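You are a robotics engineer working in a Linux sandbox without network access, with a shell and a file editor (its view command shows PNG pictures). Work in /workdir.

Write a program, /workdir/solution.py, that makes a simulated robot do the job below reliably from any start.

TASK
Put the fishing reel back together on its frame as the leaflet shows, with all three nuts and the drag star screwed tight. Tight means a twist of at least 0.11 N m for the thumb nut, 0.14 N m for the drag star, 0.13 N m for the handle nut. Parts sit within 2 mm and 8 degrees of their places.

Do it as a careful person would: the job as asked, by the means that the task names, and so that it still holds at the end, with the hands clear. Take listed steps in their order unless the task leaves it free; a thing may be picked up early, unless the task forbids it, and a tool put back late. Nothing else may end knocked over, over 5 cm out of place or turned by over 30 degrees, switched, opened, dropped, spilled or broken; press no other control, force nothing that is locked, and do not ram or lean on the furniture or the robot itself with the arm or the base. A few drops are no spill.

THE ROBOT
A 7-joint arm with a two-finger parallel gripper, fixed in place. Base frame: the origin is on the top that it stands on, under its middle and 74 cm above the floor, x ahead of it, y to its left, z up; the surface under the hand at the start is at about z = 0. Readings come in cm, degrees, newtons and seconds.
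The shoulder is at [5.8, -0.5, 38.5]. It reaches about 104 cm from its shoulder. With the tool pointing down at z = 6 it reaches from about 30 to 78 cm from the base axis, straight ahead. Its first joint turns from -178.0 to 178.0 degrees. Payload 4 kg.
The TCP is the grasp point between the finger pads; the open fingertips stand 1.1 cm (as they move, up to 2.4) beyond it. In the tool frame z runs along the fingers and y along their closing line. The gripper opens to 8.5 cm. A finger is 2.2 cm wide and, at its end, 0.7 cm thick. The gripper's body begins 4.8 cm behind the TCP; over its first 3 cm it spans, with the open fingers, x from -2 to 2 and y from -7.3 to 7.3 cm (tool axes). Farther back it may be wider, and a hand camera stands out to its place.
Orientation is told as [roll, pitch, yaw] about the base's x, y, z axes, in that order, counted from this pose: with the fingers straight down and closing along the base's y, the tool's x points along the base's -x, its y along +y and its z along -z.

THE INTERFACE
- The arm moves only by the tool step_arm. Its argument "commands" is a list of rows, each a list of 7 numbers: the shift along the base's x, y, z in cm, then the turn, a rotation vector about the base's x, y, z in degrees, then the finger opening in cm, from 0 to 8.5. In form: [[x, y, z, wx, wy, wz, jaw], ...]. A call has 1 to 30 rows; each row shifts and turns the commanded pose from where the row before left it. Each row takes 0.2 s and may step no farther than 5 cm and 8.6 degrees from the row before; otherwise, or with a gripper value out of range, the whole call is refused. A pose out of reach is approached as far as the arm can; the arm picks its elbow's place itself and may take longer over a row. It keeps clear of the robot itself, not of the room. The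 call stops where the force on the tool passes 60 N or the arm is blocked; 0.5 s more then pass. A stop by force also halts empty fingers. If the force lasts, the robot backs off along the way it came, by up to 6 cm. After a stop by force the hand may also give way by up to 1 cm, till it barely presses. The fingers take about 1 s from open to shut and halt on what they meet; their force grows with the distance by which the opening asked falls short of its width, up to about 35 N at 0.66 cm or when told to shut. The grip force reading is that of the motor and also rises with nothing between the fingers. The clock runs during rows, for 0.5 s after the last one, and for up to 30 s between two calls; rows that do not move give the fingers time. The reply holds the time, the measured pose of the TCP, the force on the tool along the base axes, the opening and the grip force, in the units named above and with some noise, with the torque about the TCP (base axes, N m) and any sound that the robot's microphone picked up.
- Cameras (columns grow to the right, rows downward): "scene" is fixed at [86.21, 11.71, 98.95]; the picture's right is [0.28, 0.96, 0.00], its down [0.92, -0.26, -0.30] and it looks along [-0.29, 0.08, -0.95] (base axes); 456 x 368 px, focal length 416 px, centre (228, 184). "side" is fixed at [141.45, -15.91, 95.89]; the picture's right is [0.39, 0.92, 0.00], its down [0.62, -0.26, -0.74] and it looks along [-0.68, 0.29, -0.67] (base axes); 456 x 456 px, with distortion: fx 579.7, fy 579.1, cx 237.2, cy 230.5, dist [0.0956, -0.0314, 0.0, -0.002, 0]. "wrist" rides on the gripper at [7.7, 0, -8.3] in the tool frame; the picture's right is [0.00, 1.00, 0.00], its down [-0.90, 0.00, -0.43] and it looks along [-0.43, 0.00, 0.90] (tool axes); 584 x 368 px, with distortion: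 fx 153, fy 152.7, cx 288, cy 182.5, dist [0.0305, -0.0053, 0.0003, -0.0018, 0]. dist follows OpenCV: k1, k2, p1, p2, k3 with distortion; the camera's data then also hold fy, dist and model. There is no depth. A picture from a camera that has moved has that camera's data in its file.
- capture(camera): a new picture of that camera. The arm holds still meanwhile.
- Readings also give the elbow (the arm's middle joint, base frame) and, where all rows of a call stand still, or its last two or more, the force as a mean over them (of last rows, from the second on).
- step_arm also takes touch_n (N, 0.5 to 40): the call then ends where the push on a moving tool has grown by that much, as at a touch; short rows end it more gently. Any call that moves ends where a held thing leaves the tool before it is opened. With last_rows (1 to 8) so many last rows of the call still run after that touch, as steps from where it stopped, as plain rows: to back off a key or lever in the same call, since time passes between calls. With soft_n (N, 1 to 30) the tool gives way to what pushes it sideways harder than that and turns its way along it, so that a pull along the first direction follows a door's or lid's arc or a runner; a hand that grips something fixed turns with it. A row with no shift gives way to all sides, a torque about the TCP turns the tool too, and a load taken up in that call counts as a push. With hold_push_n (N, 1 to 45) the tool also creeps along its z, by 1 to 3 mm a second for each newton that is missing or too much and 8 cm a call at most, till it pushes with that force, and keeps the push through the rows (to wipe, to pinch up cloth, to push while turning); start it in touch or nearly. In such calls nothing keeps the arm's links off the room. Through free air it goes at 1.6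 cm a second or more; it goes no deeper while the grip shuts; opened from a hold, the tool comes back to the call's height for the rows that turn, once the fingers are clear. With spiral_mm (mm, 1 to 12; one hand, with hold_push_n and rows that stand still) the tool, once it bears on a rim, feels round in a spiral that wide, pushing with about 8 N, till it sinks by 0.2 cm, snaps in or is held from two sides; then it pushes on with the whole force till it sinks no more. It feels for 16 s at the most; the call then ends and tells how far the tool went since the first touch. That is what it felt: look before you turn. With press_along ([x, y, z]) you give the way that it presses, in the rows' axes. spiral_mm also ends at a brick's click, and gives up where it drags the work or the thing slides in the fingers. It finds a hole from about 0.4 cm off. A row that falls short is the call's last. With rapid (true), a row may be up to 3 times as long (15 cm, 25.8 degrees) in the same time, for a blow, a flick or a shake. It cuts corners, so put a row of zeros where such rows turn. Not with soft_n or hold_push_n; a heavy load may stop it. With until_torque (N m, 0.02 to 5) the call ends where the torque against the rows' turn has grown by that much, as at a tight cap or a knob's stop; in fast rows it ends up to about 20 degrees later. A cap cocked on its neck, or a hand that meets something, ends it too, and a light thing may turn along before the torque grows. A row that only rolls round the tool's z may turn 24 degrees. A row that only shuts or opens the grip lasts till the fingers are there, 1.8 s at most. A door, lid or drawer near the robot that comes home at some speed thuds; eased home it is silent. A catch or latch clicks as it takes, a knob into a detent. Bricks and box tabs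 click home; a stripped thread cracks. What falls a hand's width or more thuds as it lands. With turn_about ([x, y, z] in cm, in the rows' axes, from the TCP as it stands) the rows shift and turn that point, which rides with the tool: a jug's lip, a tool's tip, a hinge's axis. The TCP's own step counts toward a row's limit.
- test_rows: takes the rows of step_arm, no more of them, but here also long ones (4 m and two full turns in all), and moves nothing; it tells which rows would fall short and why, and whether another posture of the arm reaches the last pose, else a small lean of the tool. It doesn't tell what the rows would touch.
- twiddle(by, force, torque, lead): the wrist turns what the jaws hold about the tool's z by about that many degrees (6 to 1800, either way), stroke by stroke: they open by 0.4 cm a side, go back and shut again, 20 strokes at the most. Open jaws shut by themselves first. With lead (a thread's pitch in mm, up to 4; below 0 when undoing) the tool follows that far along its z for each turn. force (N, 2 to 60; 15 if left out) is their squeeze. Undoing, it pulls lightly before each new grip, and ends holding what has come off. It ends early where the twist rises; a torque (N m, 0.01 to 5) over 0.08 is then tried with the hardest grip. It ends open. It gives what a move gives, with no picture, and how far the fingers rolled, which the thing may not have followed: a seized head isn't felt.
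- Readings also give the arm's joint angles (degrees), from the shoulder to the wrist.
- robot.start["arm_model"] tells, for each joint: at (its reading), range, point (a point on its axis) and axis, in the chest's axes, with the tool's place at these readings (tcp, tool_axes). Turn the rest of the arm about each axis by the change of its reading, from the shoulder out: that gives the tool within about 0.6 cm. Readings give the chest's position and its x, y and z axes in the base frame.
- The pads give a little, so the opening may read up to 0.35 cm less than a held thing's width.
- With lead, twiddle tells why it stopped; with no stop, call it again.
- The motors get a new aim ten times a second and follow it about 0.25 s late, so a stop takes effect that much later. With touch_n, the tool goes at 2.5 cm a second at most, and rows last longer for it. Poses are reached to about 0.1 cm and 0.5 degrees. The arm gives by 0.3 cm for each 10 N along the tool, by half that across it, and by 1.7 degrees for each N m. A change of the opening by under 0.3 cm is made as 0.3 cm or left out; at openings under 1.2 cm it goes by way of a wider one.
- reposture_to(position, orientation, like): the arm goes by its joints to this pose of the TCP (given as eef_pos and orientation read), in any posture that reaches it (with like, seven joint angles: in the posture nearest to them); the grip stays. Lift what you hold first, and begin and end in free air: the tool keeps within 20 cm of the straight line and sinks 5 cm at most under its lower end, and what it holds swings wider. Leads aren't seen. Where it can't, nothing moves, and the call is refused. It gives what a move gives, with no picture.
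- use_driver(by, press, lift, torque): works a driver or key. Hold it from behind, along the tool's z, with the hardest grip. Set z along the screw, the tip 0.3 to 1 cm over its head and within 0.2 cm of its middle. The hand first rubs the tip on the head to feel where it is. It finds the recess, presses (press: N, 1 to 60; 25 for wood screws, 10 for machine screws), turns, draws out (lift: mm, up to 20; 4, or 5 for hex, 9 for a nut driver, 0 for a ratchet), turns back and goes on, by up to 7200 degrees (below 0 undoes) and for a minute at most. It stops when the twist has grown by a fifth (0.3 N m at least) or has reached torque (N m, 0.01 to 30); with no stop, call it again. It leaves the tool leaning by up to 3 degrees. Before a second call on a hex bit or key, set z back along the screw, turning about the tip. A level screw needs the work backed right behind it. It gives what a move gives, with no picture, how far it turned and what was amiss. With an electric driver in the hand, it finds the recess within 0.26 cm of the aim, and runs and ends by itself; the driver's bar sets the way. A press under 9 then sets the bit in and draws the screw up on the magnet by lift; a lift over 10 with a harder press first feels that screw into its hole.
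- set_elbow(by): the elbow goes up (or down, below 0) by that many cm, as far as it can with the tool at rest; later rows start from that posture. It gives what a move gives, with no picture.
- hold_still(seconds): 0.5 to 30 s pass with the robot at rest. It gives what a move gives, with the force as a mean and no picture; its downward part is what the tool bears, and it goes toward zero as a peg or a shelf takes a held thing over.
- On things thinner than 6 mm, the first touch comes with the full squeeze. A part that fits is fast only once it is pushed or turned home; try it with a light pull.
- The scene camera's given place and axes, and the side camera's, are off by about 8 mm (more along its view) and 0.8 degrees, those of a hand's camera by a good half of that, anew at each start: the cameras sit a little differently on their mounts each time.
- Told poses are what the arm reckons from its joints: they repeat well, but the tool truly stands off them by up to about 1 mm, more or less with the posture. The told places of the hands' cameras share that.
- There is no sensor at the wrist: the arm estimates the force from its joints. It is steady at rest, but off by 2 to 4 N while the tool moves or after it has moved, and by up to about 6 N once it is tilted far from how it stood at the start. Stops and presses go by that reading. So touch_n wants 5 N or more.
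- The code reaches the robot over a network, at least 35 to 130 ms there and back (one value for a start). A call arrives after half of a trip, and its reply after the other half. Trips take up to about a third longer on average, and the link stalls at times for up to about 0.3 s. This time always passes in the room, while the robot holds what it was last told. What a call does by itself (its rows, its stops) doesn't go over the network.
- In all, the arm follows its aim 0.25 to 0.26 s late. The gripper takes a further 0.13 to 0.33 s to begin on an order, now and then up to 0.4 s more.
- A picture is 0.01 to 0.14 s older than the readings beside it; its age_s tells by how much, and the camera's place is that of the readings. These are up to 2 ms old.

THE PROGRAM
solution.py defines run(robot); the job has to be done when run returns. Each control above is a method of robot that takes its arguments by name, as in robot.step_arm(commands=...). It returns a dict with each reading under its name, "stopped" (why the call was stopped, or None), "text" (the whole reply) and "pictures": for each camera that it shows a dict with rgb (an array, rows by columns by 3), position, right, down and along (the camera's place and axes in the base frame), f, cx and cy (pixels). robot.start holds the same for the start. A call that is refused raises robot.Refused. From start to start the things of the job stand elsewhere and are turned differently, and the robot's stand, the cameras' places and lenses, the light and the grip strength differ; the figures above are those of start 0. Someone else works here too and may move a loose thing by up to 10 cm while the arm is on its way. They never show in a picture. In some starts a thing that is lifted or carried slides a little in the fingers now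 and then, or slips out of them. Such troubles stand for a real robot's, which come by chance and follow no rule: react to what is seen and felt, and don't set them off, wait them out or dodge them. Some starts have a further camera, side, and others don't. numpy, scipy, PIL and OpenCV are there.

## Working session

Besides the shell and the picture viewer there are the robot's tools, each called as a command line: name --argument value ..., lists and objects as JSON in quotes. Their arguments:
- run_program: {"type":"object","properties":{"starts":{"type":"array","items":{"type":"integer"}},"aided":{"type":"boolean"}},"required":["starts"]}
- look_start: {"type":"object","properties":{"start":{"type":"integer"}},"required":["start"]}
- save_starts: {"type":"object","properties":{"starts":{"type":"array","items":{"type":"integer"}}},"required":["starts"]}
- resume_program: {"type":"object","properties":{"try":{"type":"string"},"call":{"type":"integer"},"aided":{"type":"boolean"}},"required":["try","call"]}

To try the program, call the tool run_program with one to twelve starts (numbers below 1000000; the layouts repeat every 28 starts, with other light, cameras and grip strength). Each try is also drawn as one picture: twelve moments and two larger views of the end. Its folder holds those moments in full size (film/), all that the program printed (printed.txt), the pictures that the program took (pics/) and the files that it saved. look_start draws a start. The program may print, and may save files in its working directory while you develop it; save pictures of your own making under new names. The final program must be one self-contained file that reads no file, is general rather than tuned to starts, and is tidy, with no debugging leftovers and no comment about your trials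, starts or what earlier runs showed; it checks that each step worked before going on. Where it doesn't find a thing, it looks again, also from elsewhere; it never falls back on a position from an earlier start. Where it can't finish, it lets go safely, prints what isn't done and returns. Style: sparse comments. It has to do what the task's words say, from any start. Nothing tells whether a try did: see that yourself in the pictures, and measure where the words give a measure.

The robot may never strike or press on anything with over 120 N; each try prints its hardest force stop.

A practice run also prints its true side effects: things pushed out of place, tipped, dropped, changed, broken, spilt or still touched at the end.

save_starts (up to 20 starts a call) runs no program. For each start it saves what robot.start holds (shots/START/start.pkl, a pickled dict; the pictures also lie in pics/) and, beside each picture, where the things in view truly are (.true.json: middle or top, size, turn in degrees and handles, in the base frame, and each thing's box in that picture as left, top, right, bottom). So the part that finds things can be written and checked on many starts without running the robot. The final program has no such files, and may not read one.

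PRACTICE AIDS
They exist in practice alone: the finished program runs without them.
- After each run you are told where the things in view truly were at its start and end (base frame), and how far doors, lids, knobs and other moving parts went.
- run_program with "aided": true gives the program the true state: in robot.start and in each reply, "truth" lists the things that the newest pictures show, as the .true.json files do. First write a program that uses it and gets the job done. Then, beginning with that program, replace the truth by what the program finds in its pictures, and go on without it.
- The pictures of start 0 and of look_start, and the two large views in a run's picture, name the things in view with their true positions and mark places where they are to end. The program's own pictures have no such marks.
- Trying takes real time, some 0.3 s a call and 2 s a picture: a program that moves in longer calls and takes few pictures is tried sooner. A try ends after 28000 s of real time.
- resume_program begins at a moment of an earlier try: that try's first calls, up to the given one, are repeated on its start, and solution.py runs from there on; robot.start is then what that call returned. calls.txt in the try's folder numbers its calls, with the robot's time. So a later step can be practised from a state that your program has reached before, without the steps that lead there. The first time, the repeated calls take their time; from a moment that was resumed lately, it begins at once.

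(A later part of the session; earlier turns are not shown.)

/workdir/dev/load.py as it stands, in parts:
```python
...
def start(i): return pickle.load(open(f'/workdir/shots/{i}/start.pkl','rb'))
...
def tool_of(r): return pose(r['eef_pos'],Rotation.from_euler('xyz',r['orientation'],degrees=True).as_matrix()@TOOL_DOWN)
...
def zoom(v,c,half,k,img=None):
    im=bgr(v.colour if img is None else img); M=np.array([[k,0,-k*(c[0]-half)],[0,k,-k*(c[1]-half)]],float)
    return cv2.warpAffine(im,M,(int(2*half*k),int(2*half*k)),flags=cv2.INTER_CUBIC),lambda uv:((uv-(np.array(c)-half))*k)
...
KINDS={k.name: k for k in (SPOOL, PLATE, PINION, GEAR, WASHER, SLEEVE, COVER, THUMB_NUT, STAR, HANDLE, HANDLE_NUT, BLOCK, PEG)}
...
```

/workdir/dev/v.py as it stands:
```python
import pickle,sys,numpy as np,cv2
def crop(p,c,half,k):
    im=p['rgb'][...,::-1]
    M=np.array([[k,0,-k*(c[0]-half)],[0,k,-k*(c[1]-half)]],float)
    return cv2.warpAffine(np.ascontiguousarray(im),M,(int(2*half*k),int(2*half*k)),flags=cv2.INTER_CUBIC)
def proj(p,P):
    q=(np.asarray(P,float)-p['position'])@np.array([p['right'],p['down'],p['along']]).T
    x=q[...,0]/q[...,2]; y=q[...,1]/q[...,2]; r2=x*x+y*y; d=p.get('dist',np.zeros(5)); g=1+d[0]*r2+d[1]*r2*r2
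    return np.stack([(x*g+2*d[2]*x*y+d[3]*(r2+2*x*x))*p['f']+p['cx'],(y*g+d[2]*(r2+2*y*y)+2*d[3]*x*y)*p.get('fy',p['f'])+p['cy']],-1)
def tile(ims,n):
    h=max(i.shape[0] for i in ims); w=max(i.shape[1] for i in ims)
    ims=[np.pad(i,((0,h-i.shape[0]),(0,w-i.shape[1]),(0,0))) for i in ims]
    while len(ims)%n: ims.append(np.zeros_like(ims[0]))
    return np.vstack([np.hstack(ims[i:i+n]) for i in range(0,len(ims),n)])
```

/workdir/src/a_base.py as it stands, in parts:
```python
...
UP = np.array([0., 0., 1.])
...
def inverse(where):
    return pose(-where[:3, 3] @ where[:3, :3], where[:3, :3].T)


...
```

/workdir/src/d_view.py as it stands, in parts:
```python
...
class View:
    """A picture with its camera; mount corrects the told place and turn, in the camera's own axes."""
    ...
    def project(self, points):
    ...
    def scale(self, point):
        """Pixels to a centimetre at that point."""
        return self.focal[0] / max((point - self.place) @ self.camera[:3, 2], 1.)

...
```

run_program --starts '[0,2,3,4,7,9,11,16,22,24,26,27]' --aided true

```text
start 0: the program ran to its end; ended at 230 s after 113 calls; force stops 0; side effects: none; picture: runs/012_start0/film.png
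truly, at the start (base frame, cm): line spool middle [50.5, 41.7, 4.1], turned 149.0 degrees; bridge plate middle [42.1, -0.6, 3.7], turned -93.0 degrees; pinion middle [22.5, 18.6, 0.7], turned 43.0 degrees; main gear middle [36.6, 13.0, 0.5], turned -36.0 degrees; drag washer middle [28.8, 21.4, 1.7], turned 37.0 degrees; drag sleeve middle [51.5, 15.1, 1.4], turned -96.0 degrees; side cover middle [68.2, 30.7, 1.9], turned -14.0 degrees; paddle handle middle [87.2, 33.7, 1.6], turned -126.0 degrees; thumb nut middle [77.4, 40.8, 0.8], turned 115.0 degrees; thumb nut middle [59.1, 33.3, 0.8], turned -134.0 degrees; drag star middle [78.7, 20.9, 0.5], turned -134.0 degrees; handle nut middle [58.0, 14.3, 0.9], turned -89.0 degrees
truly, at the end (base frame, cm): line spool middle [50.5, 41.7, 4.1], turned 149.0 degrees; bridge plate middle [42.1, -0.6, 3.7], turned -93.0 degrees; pinion middle [22.5, 18.6, 0.7], turned 43.0 degrees; main gear middle [36.6, 13.0, 0.5], turned -36.0 degrees; drag washer middle [28.8, 21.4, 1.7], turned 37.0 degrees; drag sleeve middle [51.5, 15.1, 1.4], turned -96.0 degrees; side cover middle [68.2, 30.7, 1.9], turned -14.0 degrees; paddle handle middle [87.2, 33.7, 1.6], turned -126.0 degrees; thumb nut middle [77.4, 40.8, 0.8], turned 115.0 degrees; thumb nut middle [59.1, 33.3, 0.8], turned -134.0 degrees; drag star middle [78.7, 20.9, 0.5], turned -134.0 degrees; handle nut middle [58.0, 14.3, 0.9], turned -89.0 degrees; washer peg middle [28.8, 21.4, 1.1], turned 37.0 degrees; spool block middle [31.0, 37.0, 0.7], turned 0.0 degrees

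start 2: the program ran to its end; ended at 237 s after 119 calls; force stops 0; side effects: none; picture: runs/012_start2/film.png
truly, at the start (base frame, cm): line spool middle [1.0, 40.6, 4.1], turned 99.0 degrees; bridge plate middle [42.6, 12.6, 3.7], turned 61.0 degrees; pinion middle [38.5, 42.3, 0.7], turned -105.0 degrees; main gear middle [50.5, 47.7, 0.5], turned 0.0 degrees; drag washer middle [10.4, 30.0, 1.7], turned 4.0 degrees; drag sleeve middle [65.1, 48.9, 1.4], turned 68.0 degrees; side cover middle [73.9, 23.3, 1.9], turned -101.0 degrees; paddle handle middle [78.4, 36.5, 1.6], turned 8.0 degrees; thumb nut middle [43.9, 48.1, 0.8], turned -148.0 degrees; thumb nut middle [54.0, 32.4, 0.8], turned -157.0 degrees; drag star middle [88.2, 28.9, 0.5], turned -54.0 degrees; handle nut middle [60.2, 44.9, 0.9], turned 13.0 degrees
truly, at the end (base frame, cm): line spool middle [1.0, 40.6, 4.1], turned 99.0 degrees; bridge plate middle [42.6, 12.6, 3.7], turned 61.0 degrees; pinion middle [38.5, 42.3, 0.7], turned -105.0 degrees; main gear middle [50.5, 47.7, 0.5], turned 0.0 degrees; drag washer middle [10.4, 30.0, 1.7], turned 4.0 degrees; drag sleeve middle [65.1, 48.9, 1.4], turned 68.0 degrees; side cover middle [73.9, 23.3, 1.9], turned -101.0 degrees; paddle handle middle [78.4, 36.5, 1.6], turned 8.0 degrees; thumb nut middle [43.9, 48.1, 0.8], turned -148.0 degrees; thumb nut middle [54.0, 32.4, 0.8], turned -157.0 degrees; drag star middle [88.2, 28.9, 0.5], turned -54.0 degrees; handle nut middle [60.2, 44.9, 0.9], turned 13.0 degrees; leaflet middle [48.0, 63.9, 13.3], turned 1.0 degrees; spool block middle [26.0, 42.0, 0.7], turned 0.0 degrees

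start 3: the program ran to its end; ended at 208 s after 117 calls; force stops 0; side effects: none; picture: runs/012_start3/film.png
truly, at the start (base frame, cm): line spool middle [46.2, 44.8, 4.1], turned -29.0 degrees; bridge plate middle [84.4, 20.5, 3.7], turned -100.0 degrees; pinion middle [27.0, 23.1, 0.7], turned -65.0 degrees; main gear middle [62.3, 55.2, 0.5], turned 37.0 degrees; drag washer middle [78.2, 50.0, 1.7], turned 163.0 degrees; drag sleeve middle [35.5, 47.9, 1.4], turned -134.0 degrees; side cover middle [0.4, 35.8, 1.9], turned -155.0 degrees; paddle handle middle [25.2, 60.8, 1.6], turned -73.0 degrees; thumb nut middle [32.8, 32.7, 0.8], turned 166.0 degrees; thumb nut middle [34.2, 55.7, 0.8], turned -78.0 degrees; drag star middle [28.0, 45.4, 0.5], turned -156.0 degrees; handle nut middle [54.5, 36.0, 0.9], turned -84.0 degrees
truly, at the end (base frame, cm): line spool middle [46.2, 44.8, 4.1], turned -29.0 degrees; bridge plate middle [84.4, 20.5, 3.7], turned -100.0 degrees; pinion middle [27.0, 23.1, 0.7], turned -65.0 degrees; main gear middle [62.3, 55.2, 0.5], turned 37.0 degrees; drag washer middle [78.2, 50.0, 1.7], turned 163.0 degrees; drag sleeve middle [35.5, 47.9, 1.4], turned -134.0 degrees; side cover middle [0.4, 35.8, 1.9], turned -155.0 degrees; paddle handle middle [25.2, 60.8, 1.6], turned -73.0 degrees; thumb nut middle [32.8, 32.7, 0.8], turned 166.0 degrees; thumb nut middle [34.2, 55.7, 0.8], turned -78.0 degrees; drag star middle [28.0, 45.4, 0.5], turned -156.0 degrees; handle nut middle [54.5, 36.0, 0.9], turned -84.0 degrees; spool block middle [64.0, 28.0, 0.7], turned -180.0 degrees; leaflet middle [44.5, 4.2, 13.3], turned -179.0 degrees; washer peg middle [78.2, 50.0, 1.1], turned 163.0 degrees

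start 4: the program ran to its end; ended at 212 s after 118 calls; force stops 0; side effects: none; picture: runs/012_start4/film.png
truly, at the start (base frame, cm): line spool middle [53.8, -23.0, 4.1], turned -133.0 degrees; bridge plate middle [25.4, -19.2, 3.7], turned 6.0 degrees; pinion middle [63.5, -12.1, 0.7], turned 168.0 degrees; main gear middle [36.0, -35.2, 0.5], turned -135.0 degrees; drag washer middle [44.1, -23.9, 1.7], turned 15.0 degrees; drag sleeve middle [45.3, -12.6, 1.4], turned 109.0 degrees; side cover middle [59.8, 13.9, 1.9], turned -130.0 degrees; paddle handle middle [70.0, 26.3, 1.6], turned 98.0 degrees; thumb nut middle [54.8, -11.4, 0.8], turned -152.0 degrees; thumb nut middle [73.7, 17.8, 0.8], turned 121.0 degrees; drag star middle [68.5, -15.4, 0.5], turned 55.0 degrees; handle nut middle [43.8, 6.1, 0.9], turned -79.0 degrees; washer peg middle [44.1, -23.9, 1.1], turned 15.0 degrees; spool block middle [31.1, -8.5, 0.7], turned 45.0 degrees
truly, at the end (base frame, cm): line spool middle [53.8, -23.0, 4.1], turned -133.0 degrees; bridge plate middle [25.4, -19.2, 3.7], turned 6.0 degrees; pinion middle [63.5, -12.1, 0.7], turned 168.0 degrees; main gear middle [36.0, -35.2, 0.5], turned -135.0 degrees; drag washer middle [44.1, -23.9, 1.7], turned 15.0 degrees; drag sleeve middle [39.1, -12.3, 1.4], turned 101.0 degrees; side cover middle [59.8, 13.9, 1.9], turned -130.0 degrees; paddle handle middle [70.0, 26.3, 1.6], turned 98.0 degrees; thumb nut middle [54.8, -11.4, 0.8], turned -152.0 degrees; thumb nut middle [73.7, 17.8, 0.8], turned 121.0 degrees; drag star middle [68.5, -15.4, 0.5], turned 55.0 degrees; handle nut middle [43.8, 6.1, 0.9], turned -79.0 degrees; leaflet middle [30.4, 22.5, 13.3], turned 42.0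 degrees; spool block middle [31.1, -8.5, 0.7], turned 45.0 degrees; washer peg middle [44.1, -23.9, 1.1], turned 15.0 degrees

start 7: the program ran to its end; ended at 235 s after 113 calls; force stops 0; side effects: none; picture: runs/012_start7/film.png
truly, at the start (base frame, cm): line spool middle [29.1, 28.0, 4.1], turned -128.0 degrees; bridge plate middle [33.4, 46.5, 3.7], turned -147.0 degrees; pinion middle [38.5, 15.8, 0.7], turned 26.0 degrees; main gear middle [15.6, 50.6, 0.5], turned 110.0 degrees; drag washer middle [11.1, 29.4, 1.7], turned 2.0 degrees; drag sleeve middle [17.4, 29.6, 1.4], turned -27.0 degrees; side cover middle [77.6, 37.1, 1.9], turned 144.0 degrees; paddle handle middle [77.9, 16.6, 1.6], turned -99.0 degrees; thumb nut middle [30.4, 35.4, 0.8], turned -34.0 degrees; thumb nut middle [50.5, 9.9, 0.8], turned 106.0 degrees; drag star middle [61.0, 38.6, 0.5], turned 108.0 degrees; handle nut middle [47.0, 50.7, 0.9], turned 134.0 degrees
truly, at the end (base frame, cm): line spool middle [29.1, 28.0, 4.1], turned -128.0 degrees; bridge plate middle [33.4, 46.5, 3.7], turned -147.0 degrees; pinion middle [38.5, 15.8, 0.7], turned 26.0 degrees; main gear middle [15.6, 50.6, 0.5], turned 110.0 degrees; drag washer middle [11.1, 29.4, 1.7], turned 2.0 degrees; side cover middle [77.6, 37.1, 1.9], turned 144.0 degrees; paddle handle middle [77.9, 16.6, 1.6], turned -99.0 degrees; thumb nut middle [30.4, 35.4, 0.8], turned -34.0 degrees; thumb nut middle [50.5, 9.9, 0.8], turned 106.0 degrees; drag star middle [61.0, 38.6, 0.5], turned 108.0 degrees; handle nut middle [47.0, 50.7, 0.9], turned 134.0 degrees; leaflet middle [33.0, 66.4, 13.3], turned -3.0 degrees; spool block middle [21.0, 42.0, 0.7], turned 0.0 degrees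; washer peg middle [11.1, 29.4, 1.1], turned 2.0 degrees

start 9: the program ran to its end; ended at 208 s after 114 calls; force stops 0; side effects: none; picture: runs/012_start9/film.png
truly, at the start (base frame, cm): line spool middle [75.1, 15.0, 4.1], turned -139.0 degrees; bridge plate middle [44.9, 15.9, 3.7], turned 36.0 degrees; pinion middle [62.2, 21.5, 0.7], turned 28.0 degrees; main gear middle [55.7, -11.6, 0.5], turned -170.0 degrees; drag washer middle [41.5, -11.4, 1.7], turned 59.0 degrees; drag sleeve middle [71.1, 22.5, 1.4], turned 5.0 degrees; side cover middle [69.6, 6.0, 1.9], turned -58.0 degrees; paddle handle middle [80.7, 35.5, 1.6], turned -130.0 degrees; thumb nut middle [76.1, 38.9, 0.8], turned -98.0 degrees; thumb nut middle [63.9, 25.6, 0.8], turned 70.0 degrees; drag star middle [70.0, 36.5, 0.5], turned -152.0 degrees; handle nut middle [77.2, 0.4, 0.9], turned -113.0 degrees; washer peg middle [41.5, -11.4, 1.1], turned 59.0 degrees; spool block middle [38.2, 5.7, 0.7], turned 45.0 degrees
truly, at the end (base frame, cm): line spool middle [75.1, 15.0, 4.1], turned -139.0 degrees; bridge plate middle [44.9, 15.9, 3.7], turned 36.0 degrees; pinion middle [62.2, 21.5, 0.7], turned 28.0 degrees; main gear middle [55.7, -11.6, 0.5], turned -170.0 degrees; drag washer middle [41.5, -11.4, 1.7], turned 59.0 degrees; drag sleeve middle [71.1, 22.5, 1.4], turned 5.0 degrees; side cover middle [69.6, 6.0, 1.9], turned -58.0 degrees; paddle handle middle [80.7, 35.5, 1.6], turned -130.0 degrees; thumb nut middle [76.1, 38.9, 0.8], turned -98.0 degrees; thumb nut middle [63.9, 25.6, 0.8], turned 70.0 degrees; drag star middle [70.0, 36.5, 0.5], turned -152.0 degrees; handle nut middle [77.2, 0.4, 0.9], turned -113.0 degrees; washer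 peg middle [41.5, -11.4, 1.1], turned 59.0 degrees; spool block middle [38.2, 5.7, 0.7], turned 45.0 degrees

start 11: the program ran to its end; ended at 235 s after 115 calls; force stops 0; side effects: none; picture: runs/012_start11/film.png
truly, at the start (base frame, cm): line spool middle [29.0, 12.6, 4.1], turned -3.0 degrees; bridge plate middle [19.4, 38.9, 3.7], turned -57.0 degrees; pinion middle [74.9, 33.8, 0.7], turned -44.0 degrees; main gear middle [49.7, 18.6, 0.5], turned -2.0 degrees; drag washer middle [30.9, 25.0, 1.7], turned -9.0 degrees; drag sleeve middle [67.2, 8.1, 1.4], turned 99.0 degrees; side cover middle [62.9, 42.5, 1.9], turned -43.0 degrees; paddle handle middle [94.7, 22.4, 1.6], turned -150.0 degrees; thumb nut middle [58.1, 21.3, 0.8], turned -41.0 degrees; thumb nut middle [64.6, 25.1, 0.8], turned -165.0 degrees; drag star middle [92.9, 41.1, 0.5], turned 104.0 degrees; handle nut middle [48.2, 37.6, 0.9], turned -123.0 degrees; spool block middle [36.0, 37.0, 0.7], turned 0.0 degrees; washer peg middle [30.9, 25.0, 1.1], turned -9.0 degrees
truly, at the end (base frame, cm): line spool middle [29.0, 12.6, 4.1], turned -3.0 degrees; bridge plate middle [19.4, 38.9, 3.7], turned -57.0 degrees; pinion middle [74.9, 33.8, 0.7], turned -44.0 degrees; main gear middle [49.7, 18.6, 0.5], turned -2.0 degrees; drag washer middle [30.9, 25.0, 1.7], turned -9.0 degrees; drag sleeve middle [67.2, 8.1, 1.4], turned 99.0 degrees; side cover middle [62.9, 42.5, 1.9], turned -43.0 degrees; paddle handle middle [94.7, 22.4, 1.6], turned -150.0 degrees; thumb nut middle [58.1, 21.3, 0.8], turned -41.0 degrees; thumb nut middle [64.6, 25.1, 0.8], turned -165.0 degrees; drag star middle [92.9, 41.1, 0.5], turned 104.0 degrees; handle nut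 middle [48.2, 37.6, 0.9], turned -123.0 degrees; spool block middle [36.0, 37.0, 0.7], turned 0.0 degrees; washer peg middle [30.9, 25.0, 1.1], turned -9.0 degrees; leaflet middle [50.7, 62.5, 13.3], turned -3.0 degrees

start 16: the program ran to its end; ended at 217 s after 119 calls; force stops 0; side effects: none; picture: runs/012_start16/film.png
truly, at the start (base frame, cm): line spool middle [44.9, 45.5, 4.1], turned -79.0 degrees; bridge plate middle [39.9, 9.4, 3.7], turned 141.0 degrees; pinion middle [20.6, 43.1, 0.7], turned -134.0 degrees; main gear middle [50.1, 21.0, 0.5], turned -94.0 degrees; drag washer middle [19.7, 31.7, 1.7], turned -36.0 degrees; drag sleeve middle [57.3, 22.2, 1.4], turned 104.0 degrees; side cover middle [57.6, 47.2, 1.9], turned 2.0 degrees; paddle handle middle [82.1, 21.8, 1.6], turned 155.0 degrees; thumb nut middle [38.8, 38.4, 0.8], turned -143.0 degrees; thumb nut middle [77.7, 39.5, 0.8], turned 72.0 degrees; drag star middle [69.4, 23.1, 0.5], turned -158.0 degrees; handle nut middle [67.9, 57.0, 0.9], turned 22.0 degrees; spool block middle [31.0, 42.0, 0.7], turned 0.0 degrees; washer peg middle [19.7, 31.7, 1.1], turned -36.0 degrees
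truly, at the end (base frame, cm): line spool middle [35.4, 50.2, 3.9], turned -80.0 degrees; bridge plate middle [39.9, 9.4, 3.7], turned 141.0 degrees; pinion middle [20.6, 43.1, 0.7], turned -134.0 degrees; main gear middle [50.1, 21.0, 0.5], turned -94.0 degrees; drag washer middle [19.7, 31.7, 1.7], turned -36.0 degrees; drag sleeve middle [57.3, 22.2, 1.4], turned 104.0 degrees; side cover middle [57.6, 47.2, 1.9], turned 2.0 degrees; paddle handle middle [82.1, 21.8, 1.6], turned 155.0 degrees; thumb nut middle [38.8, 38.4, 0.8], turned -143.0 degrees; thumb nut middle [77.7, 39.5, 0.8], turned 72.0 degrees; drag star middle [69.4, 23.1, 0.5], turned -158.0 degrees; handle nut middle [67.9, 57.0, 0.9], turned 22.0 degrees; leaflet middle [42.3, 67.5, 13.3], turned 2.0 degrees; spool block middle [31.0, 42.0, 0.7], turned 0.0 degrees

start 22: the program ran to its end; ended at 226 s after 118 calls; force stops 0; side effects: none; picture: runs/012_start22/film.png
truly, at the start (base frame, cm): line spool middle [1.2, 37.9, 4.1], turned 149.0 degrees; bridge plate middle [33.9, 16.0, 3.7], turned -50.0 degrees; pinion middle [36.5, 35.9, 0.7], turned -80.0 degrees; main gear middle [34.1, 30.0, 0.5], turned -77.0 degrees; drag washer middle [22.5, 25.2, 1.7], turned -29.0 degrees; drag sleeve middle [51.7, 9.4, 1.4], turned 80.0 degrees; side cover middle [69.9, 34.8, 1.9], turned 108.0 degrees; paddle handle middle [46.1, 42.9, 1.6], turned -17.0 degrees; thumb nut middle [49.5, 19.3, 0.8], turned 157.0 degrees; thumb nut middle [78.5, 37.5, 0.8], turned -104.0 degrees; drag star middle [62.4, 16.5, 0.5], turned 65.0 degrees; handle nut middle [46.7, 35.8, 0.9], turned -81.0 degrees
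truly, at the end (base frame, cm): line spool middle [1.2, 37.9, 4.1], turned 149.0 degrees; bridge plate middle [33.9, 16.0, 3.7], turned -50.0 degrees; pinion middle [36.5, 35.9, 0.7], turned -80.0 degrees; main gear middle [34.1, 30.0, 0.5], turned -77.0 degrees; drag washer middle [22.5, 25.2, 1.7], turned -29.0 degrees; drag sleeve middle [51.7, 9.4, 1.4], turned 80.0 degrees; side cover middle [69.9, 34.8, 1.9], turned 108.0 degrees; paddle handle middle [46.1, 42.9, 1.6], turned -17.0 degrees; thumb nut middle [49.5, 19.3, 0.8], turned 157.0 degrees; thumb nut middle [78.5, 37.5, 0.8], turned -104.0 degrees; drag star middle [62.4, 16.5, 0.5], turned 65.0 degrees; handle nut middle [46.7, 35.8, 0.9], turned -81.0 degrees; spool block middle [26.0, 37.0, 0.7], turned 0.0 degrees; leaflet middle [47.6, 60.7, 13.3], turned 8.0 degrees; washer peg middle [22.5, 25.2, 1.1], turned -29.0 degrees

start 24: the program ran to its end; ended at 262 s after 118 calls; force stops 0; side effects: none; picture: runs/012_start24/film.png
truly, at the start (base frame, cm): line spool middle [52.5, 48.5, 4.1], turned -167.0 degrees; bridge plate middle [16.9, 22.6, 3.7], turned -15.0 degrees; pinion middle [36.2, 34.2, 0.7], turned -88.0 degrees; main gear middle [25.6, 63.8, 0.5], turned -130.0 degrees; drag washer middle [38.2, 59.2, 1.7], turned -107.0 degrees; drag sleeve middle [31.0, 13.5, 1.4], turned -165.0 degrees; side cover middle [45.1, 26.6, 1.9], turned 138.0 degrees; paddle handle middle [30.8, -6.3, 1.6], turned 104.0 degrees; thumb nut middle [14.3, 9.1, 0.8], turned -29.0 degrees; thumb nut middle [35.8, 0.1, 0.8], turned 120.0 degrees; drag star middle [17.2, -4.8, 0.5], turned 149.0 degrees; handle nut middle [20.3, 39.4, 0.9], turned -44.0 degrees
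truly, at the end (base frame, cm): line spool middle [52.5, 48.5, 4.1], turned -167.0 degrees; bridge plate middle [16.9, 22.6, 3.7], turned -15.0 degrees; pinion middle [36.2, 34.2, 0.7], turned -88.0 degrees; main gear middle [25.6, 63.8, 0.5], turned -130.0 degrees; drag washer middle [38.2, 59.2, 1.7], turned -107.0 degrees; drag sleeve middle [31.0, 13.5, 1.4], turned -165.0 degrees; side cover middle [45.1, 26.6, 1.9], turned 138.0 degrees; paddle handle middle [30.8, -6.3, 1.6], turned 104.0 degrees; thumb nut middle [14.3, 9.1, 0.8], turned -29.0 degrees; thumb nut middle [35.8, 0.1, 0.8], turned 120.0 degrees; drag star middle [17.2, -4.8, 0.5], turned 149.0 degrees; handle nut middle [20.3, 39.4, 0.9], turned -44.0 degrees; spool block middle [42.0, 44.0, 0.7], turned -90.0 degrees; washer peg middle [38.2, 59.2, 1.1], turned -107.0 degrees

start 26: the program ran to its end; ended at 222 s after 117 calls; force stops 0; side effects: none; picture: runs/012_start26/film.png
truly, at the start (base frame, cm): line spool middle [64.1, 30.0, 4.1], turned -136.0 degrees; bridge plate middle [50.1, 29.8, 3.7], turned 134.0 degrees; pinion middle [66.0, 13.8, 0.7], turned 113.0 degrees; main gear middle [63.6, 2.1, 0.5], turned 62.0 degrees; drag washer middle [69.4, 34.3, 1.7], turned -139.0 degrees; drag sleeve middle [67.4, 18.2, 1.4], turned -128.0 degrees; side cover middle [31.8, -20.0, 1.9], turned 132.0 degrees; paddle handle middle [14.9, 6.1, 1.6], turned -50.0 degrees; thumb nut middle [43.3, 17.4, 0.8], turned 141.0 degrees; thumb nut middle [44.2, 11.9, 0.8], turned 23.0 degrees; drag star middle [45.3, -1.7, 0.5], turned 49.0 degrees; handle nut middle [59.6, 20.9, 0.9], turned -138.0 degrees; washer peg middle [69.4, 34.3, 1.1], turned -139.0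 degrees
truly, at the end (base frame, cm): line spool middle [64.1, 30.0, 4.1], turned -136.0 degrees; bridge plate middle [50.1, 29.8, 3.7], turned 134.0 degrees; pinion middle [66.0, 13.8, 0.7], turned 113.0 degrees; main gear middle [63.6, 2.1, 0.5], turned 62.0 degrees; drag washer middle [69.4, 34.3, 1.7], turned -139.0 degrees; drag sleeve middle [67.4, 18.2, 1.4], turned -128.0 degrees; side cover middle [31.8, -20.0, 1.9], turned 132.0 degrees; paddle handle middle [14.9, 6.1, 1.6], turned -50.0 degrees; thumb nut middle [43.3, 17.4, 0.8], turned 141.0 degrees; thumb nut middle [44.2, 11.9, 0.8], turned 23.0 degrees; drag star middle [45.3, -1.7, 0.5], turned 49.0 degrees; handle nut middle [59.6, 20.9, 0.9], turned -138.0 degrees; spool block middle [75.0, 15.6, 0.7], turned -135.0 degrees; washer peg middle [69.4, 34.3, 1.1], turned -139.0 degrees; leaflet middle [81.9, -11.4, 13.3], turned -137.0 degrees

start 27: the program ran to its end; ended at 219 s after 121 calls; force stops 0; side effects: none; picture: runs/012_start27/film.png
truly, at the start (base frame, cm): line spool middle [73.6, 27.2, 4.1], turned -33.0 degrees; bridge plate middle [92.1, 33.7, 3.7], turned -47.0 degrees; pinion middle [69.7, 33.9, 0.7], turned -26.0 degrees; main gear middle [59.2, 41.0, 0.5], turned 135.0 degrees; drag washer middle [75.9, 45.9, 1.7], turned -174.0 degrees; drag sleeve middle [75.8, 17.8, 1.4], turned -86.0 degrees; side cover middle [42.3, 24.9, 1.9], turned -120.0 degrees; paddle handle middle [48.5, 0.1, 1.6], turned 123.0 degrees; thumb nut middle [35.3, 2.6, 0.8], turned -106.0 degrees; thumb nut middle [56.9, -27.8, 0.8], turned 131.0 degrees; drag star middle [50.1, -11.1, 0.5], turned 55.0 degrees; handle nut middle [58.6, 26.6, 0.9], turned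 109.0 degrees
truly, at the end (base frame, cm): line spool middle [73.6, 27.2, 4.1], turned -33.0 degrees; bridge plate middle [92.1, 33.7, 3.7], turned -47.0 degrees; pinion middle [69.7, 33.9, 0.7], turned -26.0 degrees; main gear middle [59.2, 41.0, 0.5], turned 135.0 degrees; drag washer middle [75.9, 45.9, 1.7], turned -174.0 degrees; drag sleeve middle [75.8, 17.8, 1.4], turned -86.0 degrees; side cover middle [42.3, 24.9, 1.9], turned -120.0 degrees; paddle handle middle [48.5, 0.1, 1.6], turned 123.0 degrees; thumb nut middle [35.3, 2.6, 0.8], turned -106.0 degrees; thumb nut middle [56.9, -27.8, 0.8], turned 131.0 degrees; drag star middle [45.2, -19.2, 0.5], turned 63.0 degrees; handle nut middle [58.6, 26.6, 0.9], turned 109.0 degrees; spool block middle [82.0, 22.6, 0.7], turned -135.0 degrees; washer peg middle [75.9, 45.9, 1.1], turned -174.0 degrees; leaflet middle [88.6, -1.0, 13.3], turned -139.0 degrees
```

```bash
cd /workdir; for i in 0 2 3 4 7 9 11 16 22 24 26 27; do echo == $i; grep -v '   \. ' runs/012_start$i/log.txt | grep -v 'grasps' | cut -c1-220; grep -c REFUSED runs/012_start$i/log.txt; grep ' 0 grasps' runs/012_start$i/log.txt; tail -1 runs/012_start$i/log.txt | cut -c1-30; done; grep -A3 REFUSED runs/012_start2/log.txt | cut -c1-230 | head -30
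```

```text
== 0
[46s #19 p9 r78] calibrated [-0.26 -0.08  0.55 -0.2   0.57 -0.26] [49.93 29.06] 0.264 0.085 48 leaflet [58.58 62.5 ] -0.736 15.145
0
[197s #96 p33 r243] thumb nut 0 grasps 3.242 [59.1 33.3  0. ] 62.672
[230s #113 p38 r280]    . step
== 2
[46s #19 p9 r77] calibrated [-0.57 -0.    0.38 -0.28  0.59 -0.15] [44.94 33.92] 0.296 0.147 48 leaflet [47.58 64.04] 1.296 18.305
0
[236s #119 p39 r291]    . step
== 3
[43s #19 p9 r83] calibrated [-0.17  0.17 -0.09 -0.04  0.64  0.06] [45.08 35.95] -179.94 0.09 47 leaflet [44.71  3.75] -177.94 22.768
0
[200s #113 p37 r261] handle nut 0 grasps 2.138 [54.5 36.   0. ] 60.401
[208s #116 p37 r267]    . step
== 4
[45s #19 p9 r70] calibrated [-0.12 -0.03  0.42 -0.24 -0.13  0.01] [50.31 -0.7 ] 45.055 0.086 49 leaflet [30.28 22.68] 42.055 22.125
0
[212s #118 p39 r259]    . step
== 7
[46s #19 p9 r84] calibrated [ 0.18  0.   -0.31  0.35  0.3   0.16] [39.97 33.84] -0.016 0.109 47 leaflet [33.18 66.34] -3.016 14.99
0
[196s #89 p31 r233] thumb nut 0 grasps 2.53 [30.4 35.4  0. ] 42.992
[234s #113 p38 r267]    . step
== 9
[46s #19 p9 r78] calibrated [ 0.1   0.01  0.03 -0.51  0.43 -0.35] [57.42 13.34] 45.146 0.11 47 leaflet [36.16 31.67] 44.146 17.788
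0
[104s #46 p19 r145] pinion 0 grasps 5.11 [62.2 21.5  0. ] 60.163
[208s #114 p38 r257]    . step
== 11
[43s #19 p9 r76] calibrated [-0.02  0.35  0.96  0.17 -0.16 -0.42] [54.98 28.88] 0.03 0.084 46 leaflet [50.56 62.88] -1.97 15.096
0
[219s #105 p35 r260] drag star 0 grasps 0.029 [92.9 41.1  0. ] 96.129
[235s #115 p38 r279]    . step
== 16
[46s #19 p9 r79] calibrated [ 0.08 -0.2  -1.15  0.08  0.54 -0.2 ] [50.06 34.01] 0.091 0.098 45 leaflet [42.41 67.7 ] 2.091 17.332
0
[216s #119 p39 r337]    . step
== 22
[46s #20 p9 r76] calibrated [ 0.2   0.38  0.62 -0.07  0.66 -0.12] [45.07 28.88] -0.023 0.097 46 leaflet [47.88 60.78] 7.977 16.65
0
[217s #114 p37 r246] handle nut 0 grasps 1.916 [46.7 35.8  0. ] 54.184
[226s #117 p37 r252]    . step
== 24
[42s #19 p9 r76] calibrated [ 0.12 -0.09  0.21 -0.04  0.74 -0.47] [33.93 25.04] -89.799 0.104 46 leaflet [66.15 18.35] -88.799 18.359
0
[262s #118 p39 r281]    . step
== 26
[47s #19 p9 r81] calibrated [ 0.07 -0.21 -0.12  0.37 -0.17  0.24] [55.81  7.69] -135.095 0.083 47 leaflet [ 81.94 -11.72] -137.095 17.975
0
[180s #86 p29 r217] paddle handle 0 grasps 0.068 [14.9  6.1  0. ] 10.77
[222s #117 p38 r264]    . step
== 27
[47s #20 p9 r82] calibrated [-0.16 -0.06 -1.54  0.12  0.08 -0.09] [62.88 14.89] -135.011 0.088 47 leaflet [88.54 -1.16] -139.011 20.945
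0
[219s #121 p39 r260]    . step
```

```bash
cd /workdir; cat >> dev/load.py <<'E'
class Run:
    def __init__(s,path):
        d=pickle.load(open(f'/workdir/runs/{path}/rec.pkl','rb')); s.rec=d['rec']; s.start=d['start']; s.x=d['extra']; s.path=path
        s.lens=inverse(tool_of(s.start))@View(s.start['pictures']['wrist']).told
    def view(s,i):
        r=s.rec[i]; p=dict(r['pic']); p['rgb']=cv2.imdecode(p['rgb'],1)
        v=View(p,s.x.get('mount',np.zeros(6)),s.lens,r['width']); v.truth=r['truth']; v.tags=r.get('tags',[]); v.index=i
        return v
    def tagged(s,t,name=None): return [i for i,r in enumerate(s.rec) if any(g[0]==t and (name is None or g[1]==name) for g in r.get('tags',[]))]
DATA=[f'012_start{i}' for i in (0,2,3,4,7,9,11,16,22,24,26,27)]
E
cat > /tmp/a.py <<'E'
exec(open('/workdir/dev/load.py').read())
ims=[]
for p in DATA:
    r=Run(p)
    for i in r.tagged('look'):
        v=r.view(i); _,n,w=v.tags[0]; k=KINDS[n]; c=w[:3,3]+k.face*UP
        h=max(k.radius+1.2,2.4)*v.scale(c); ims.append(zoom(v,v.project(c),h,75/h)[0][:149,:149])
    while len(ims)%12: ims.append(ims[0]*0)
cv2.imwrite('pics/m.png',tile(ims,12))
E
rm -f pics/m.png; python /tmp/a.py
```

```text
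(no output)
```

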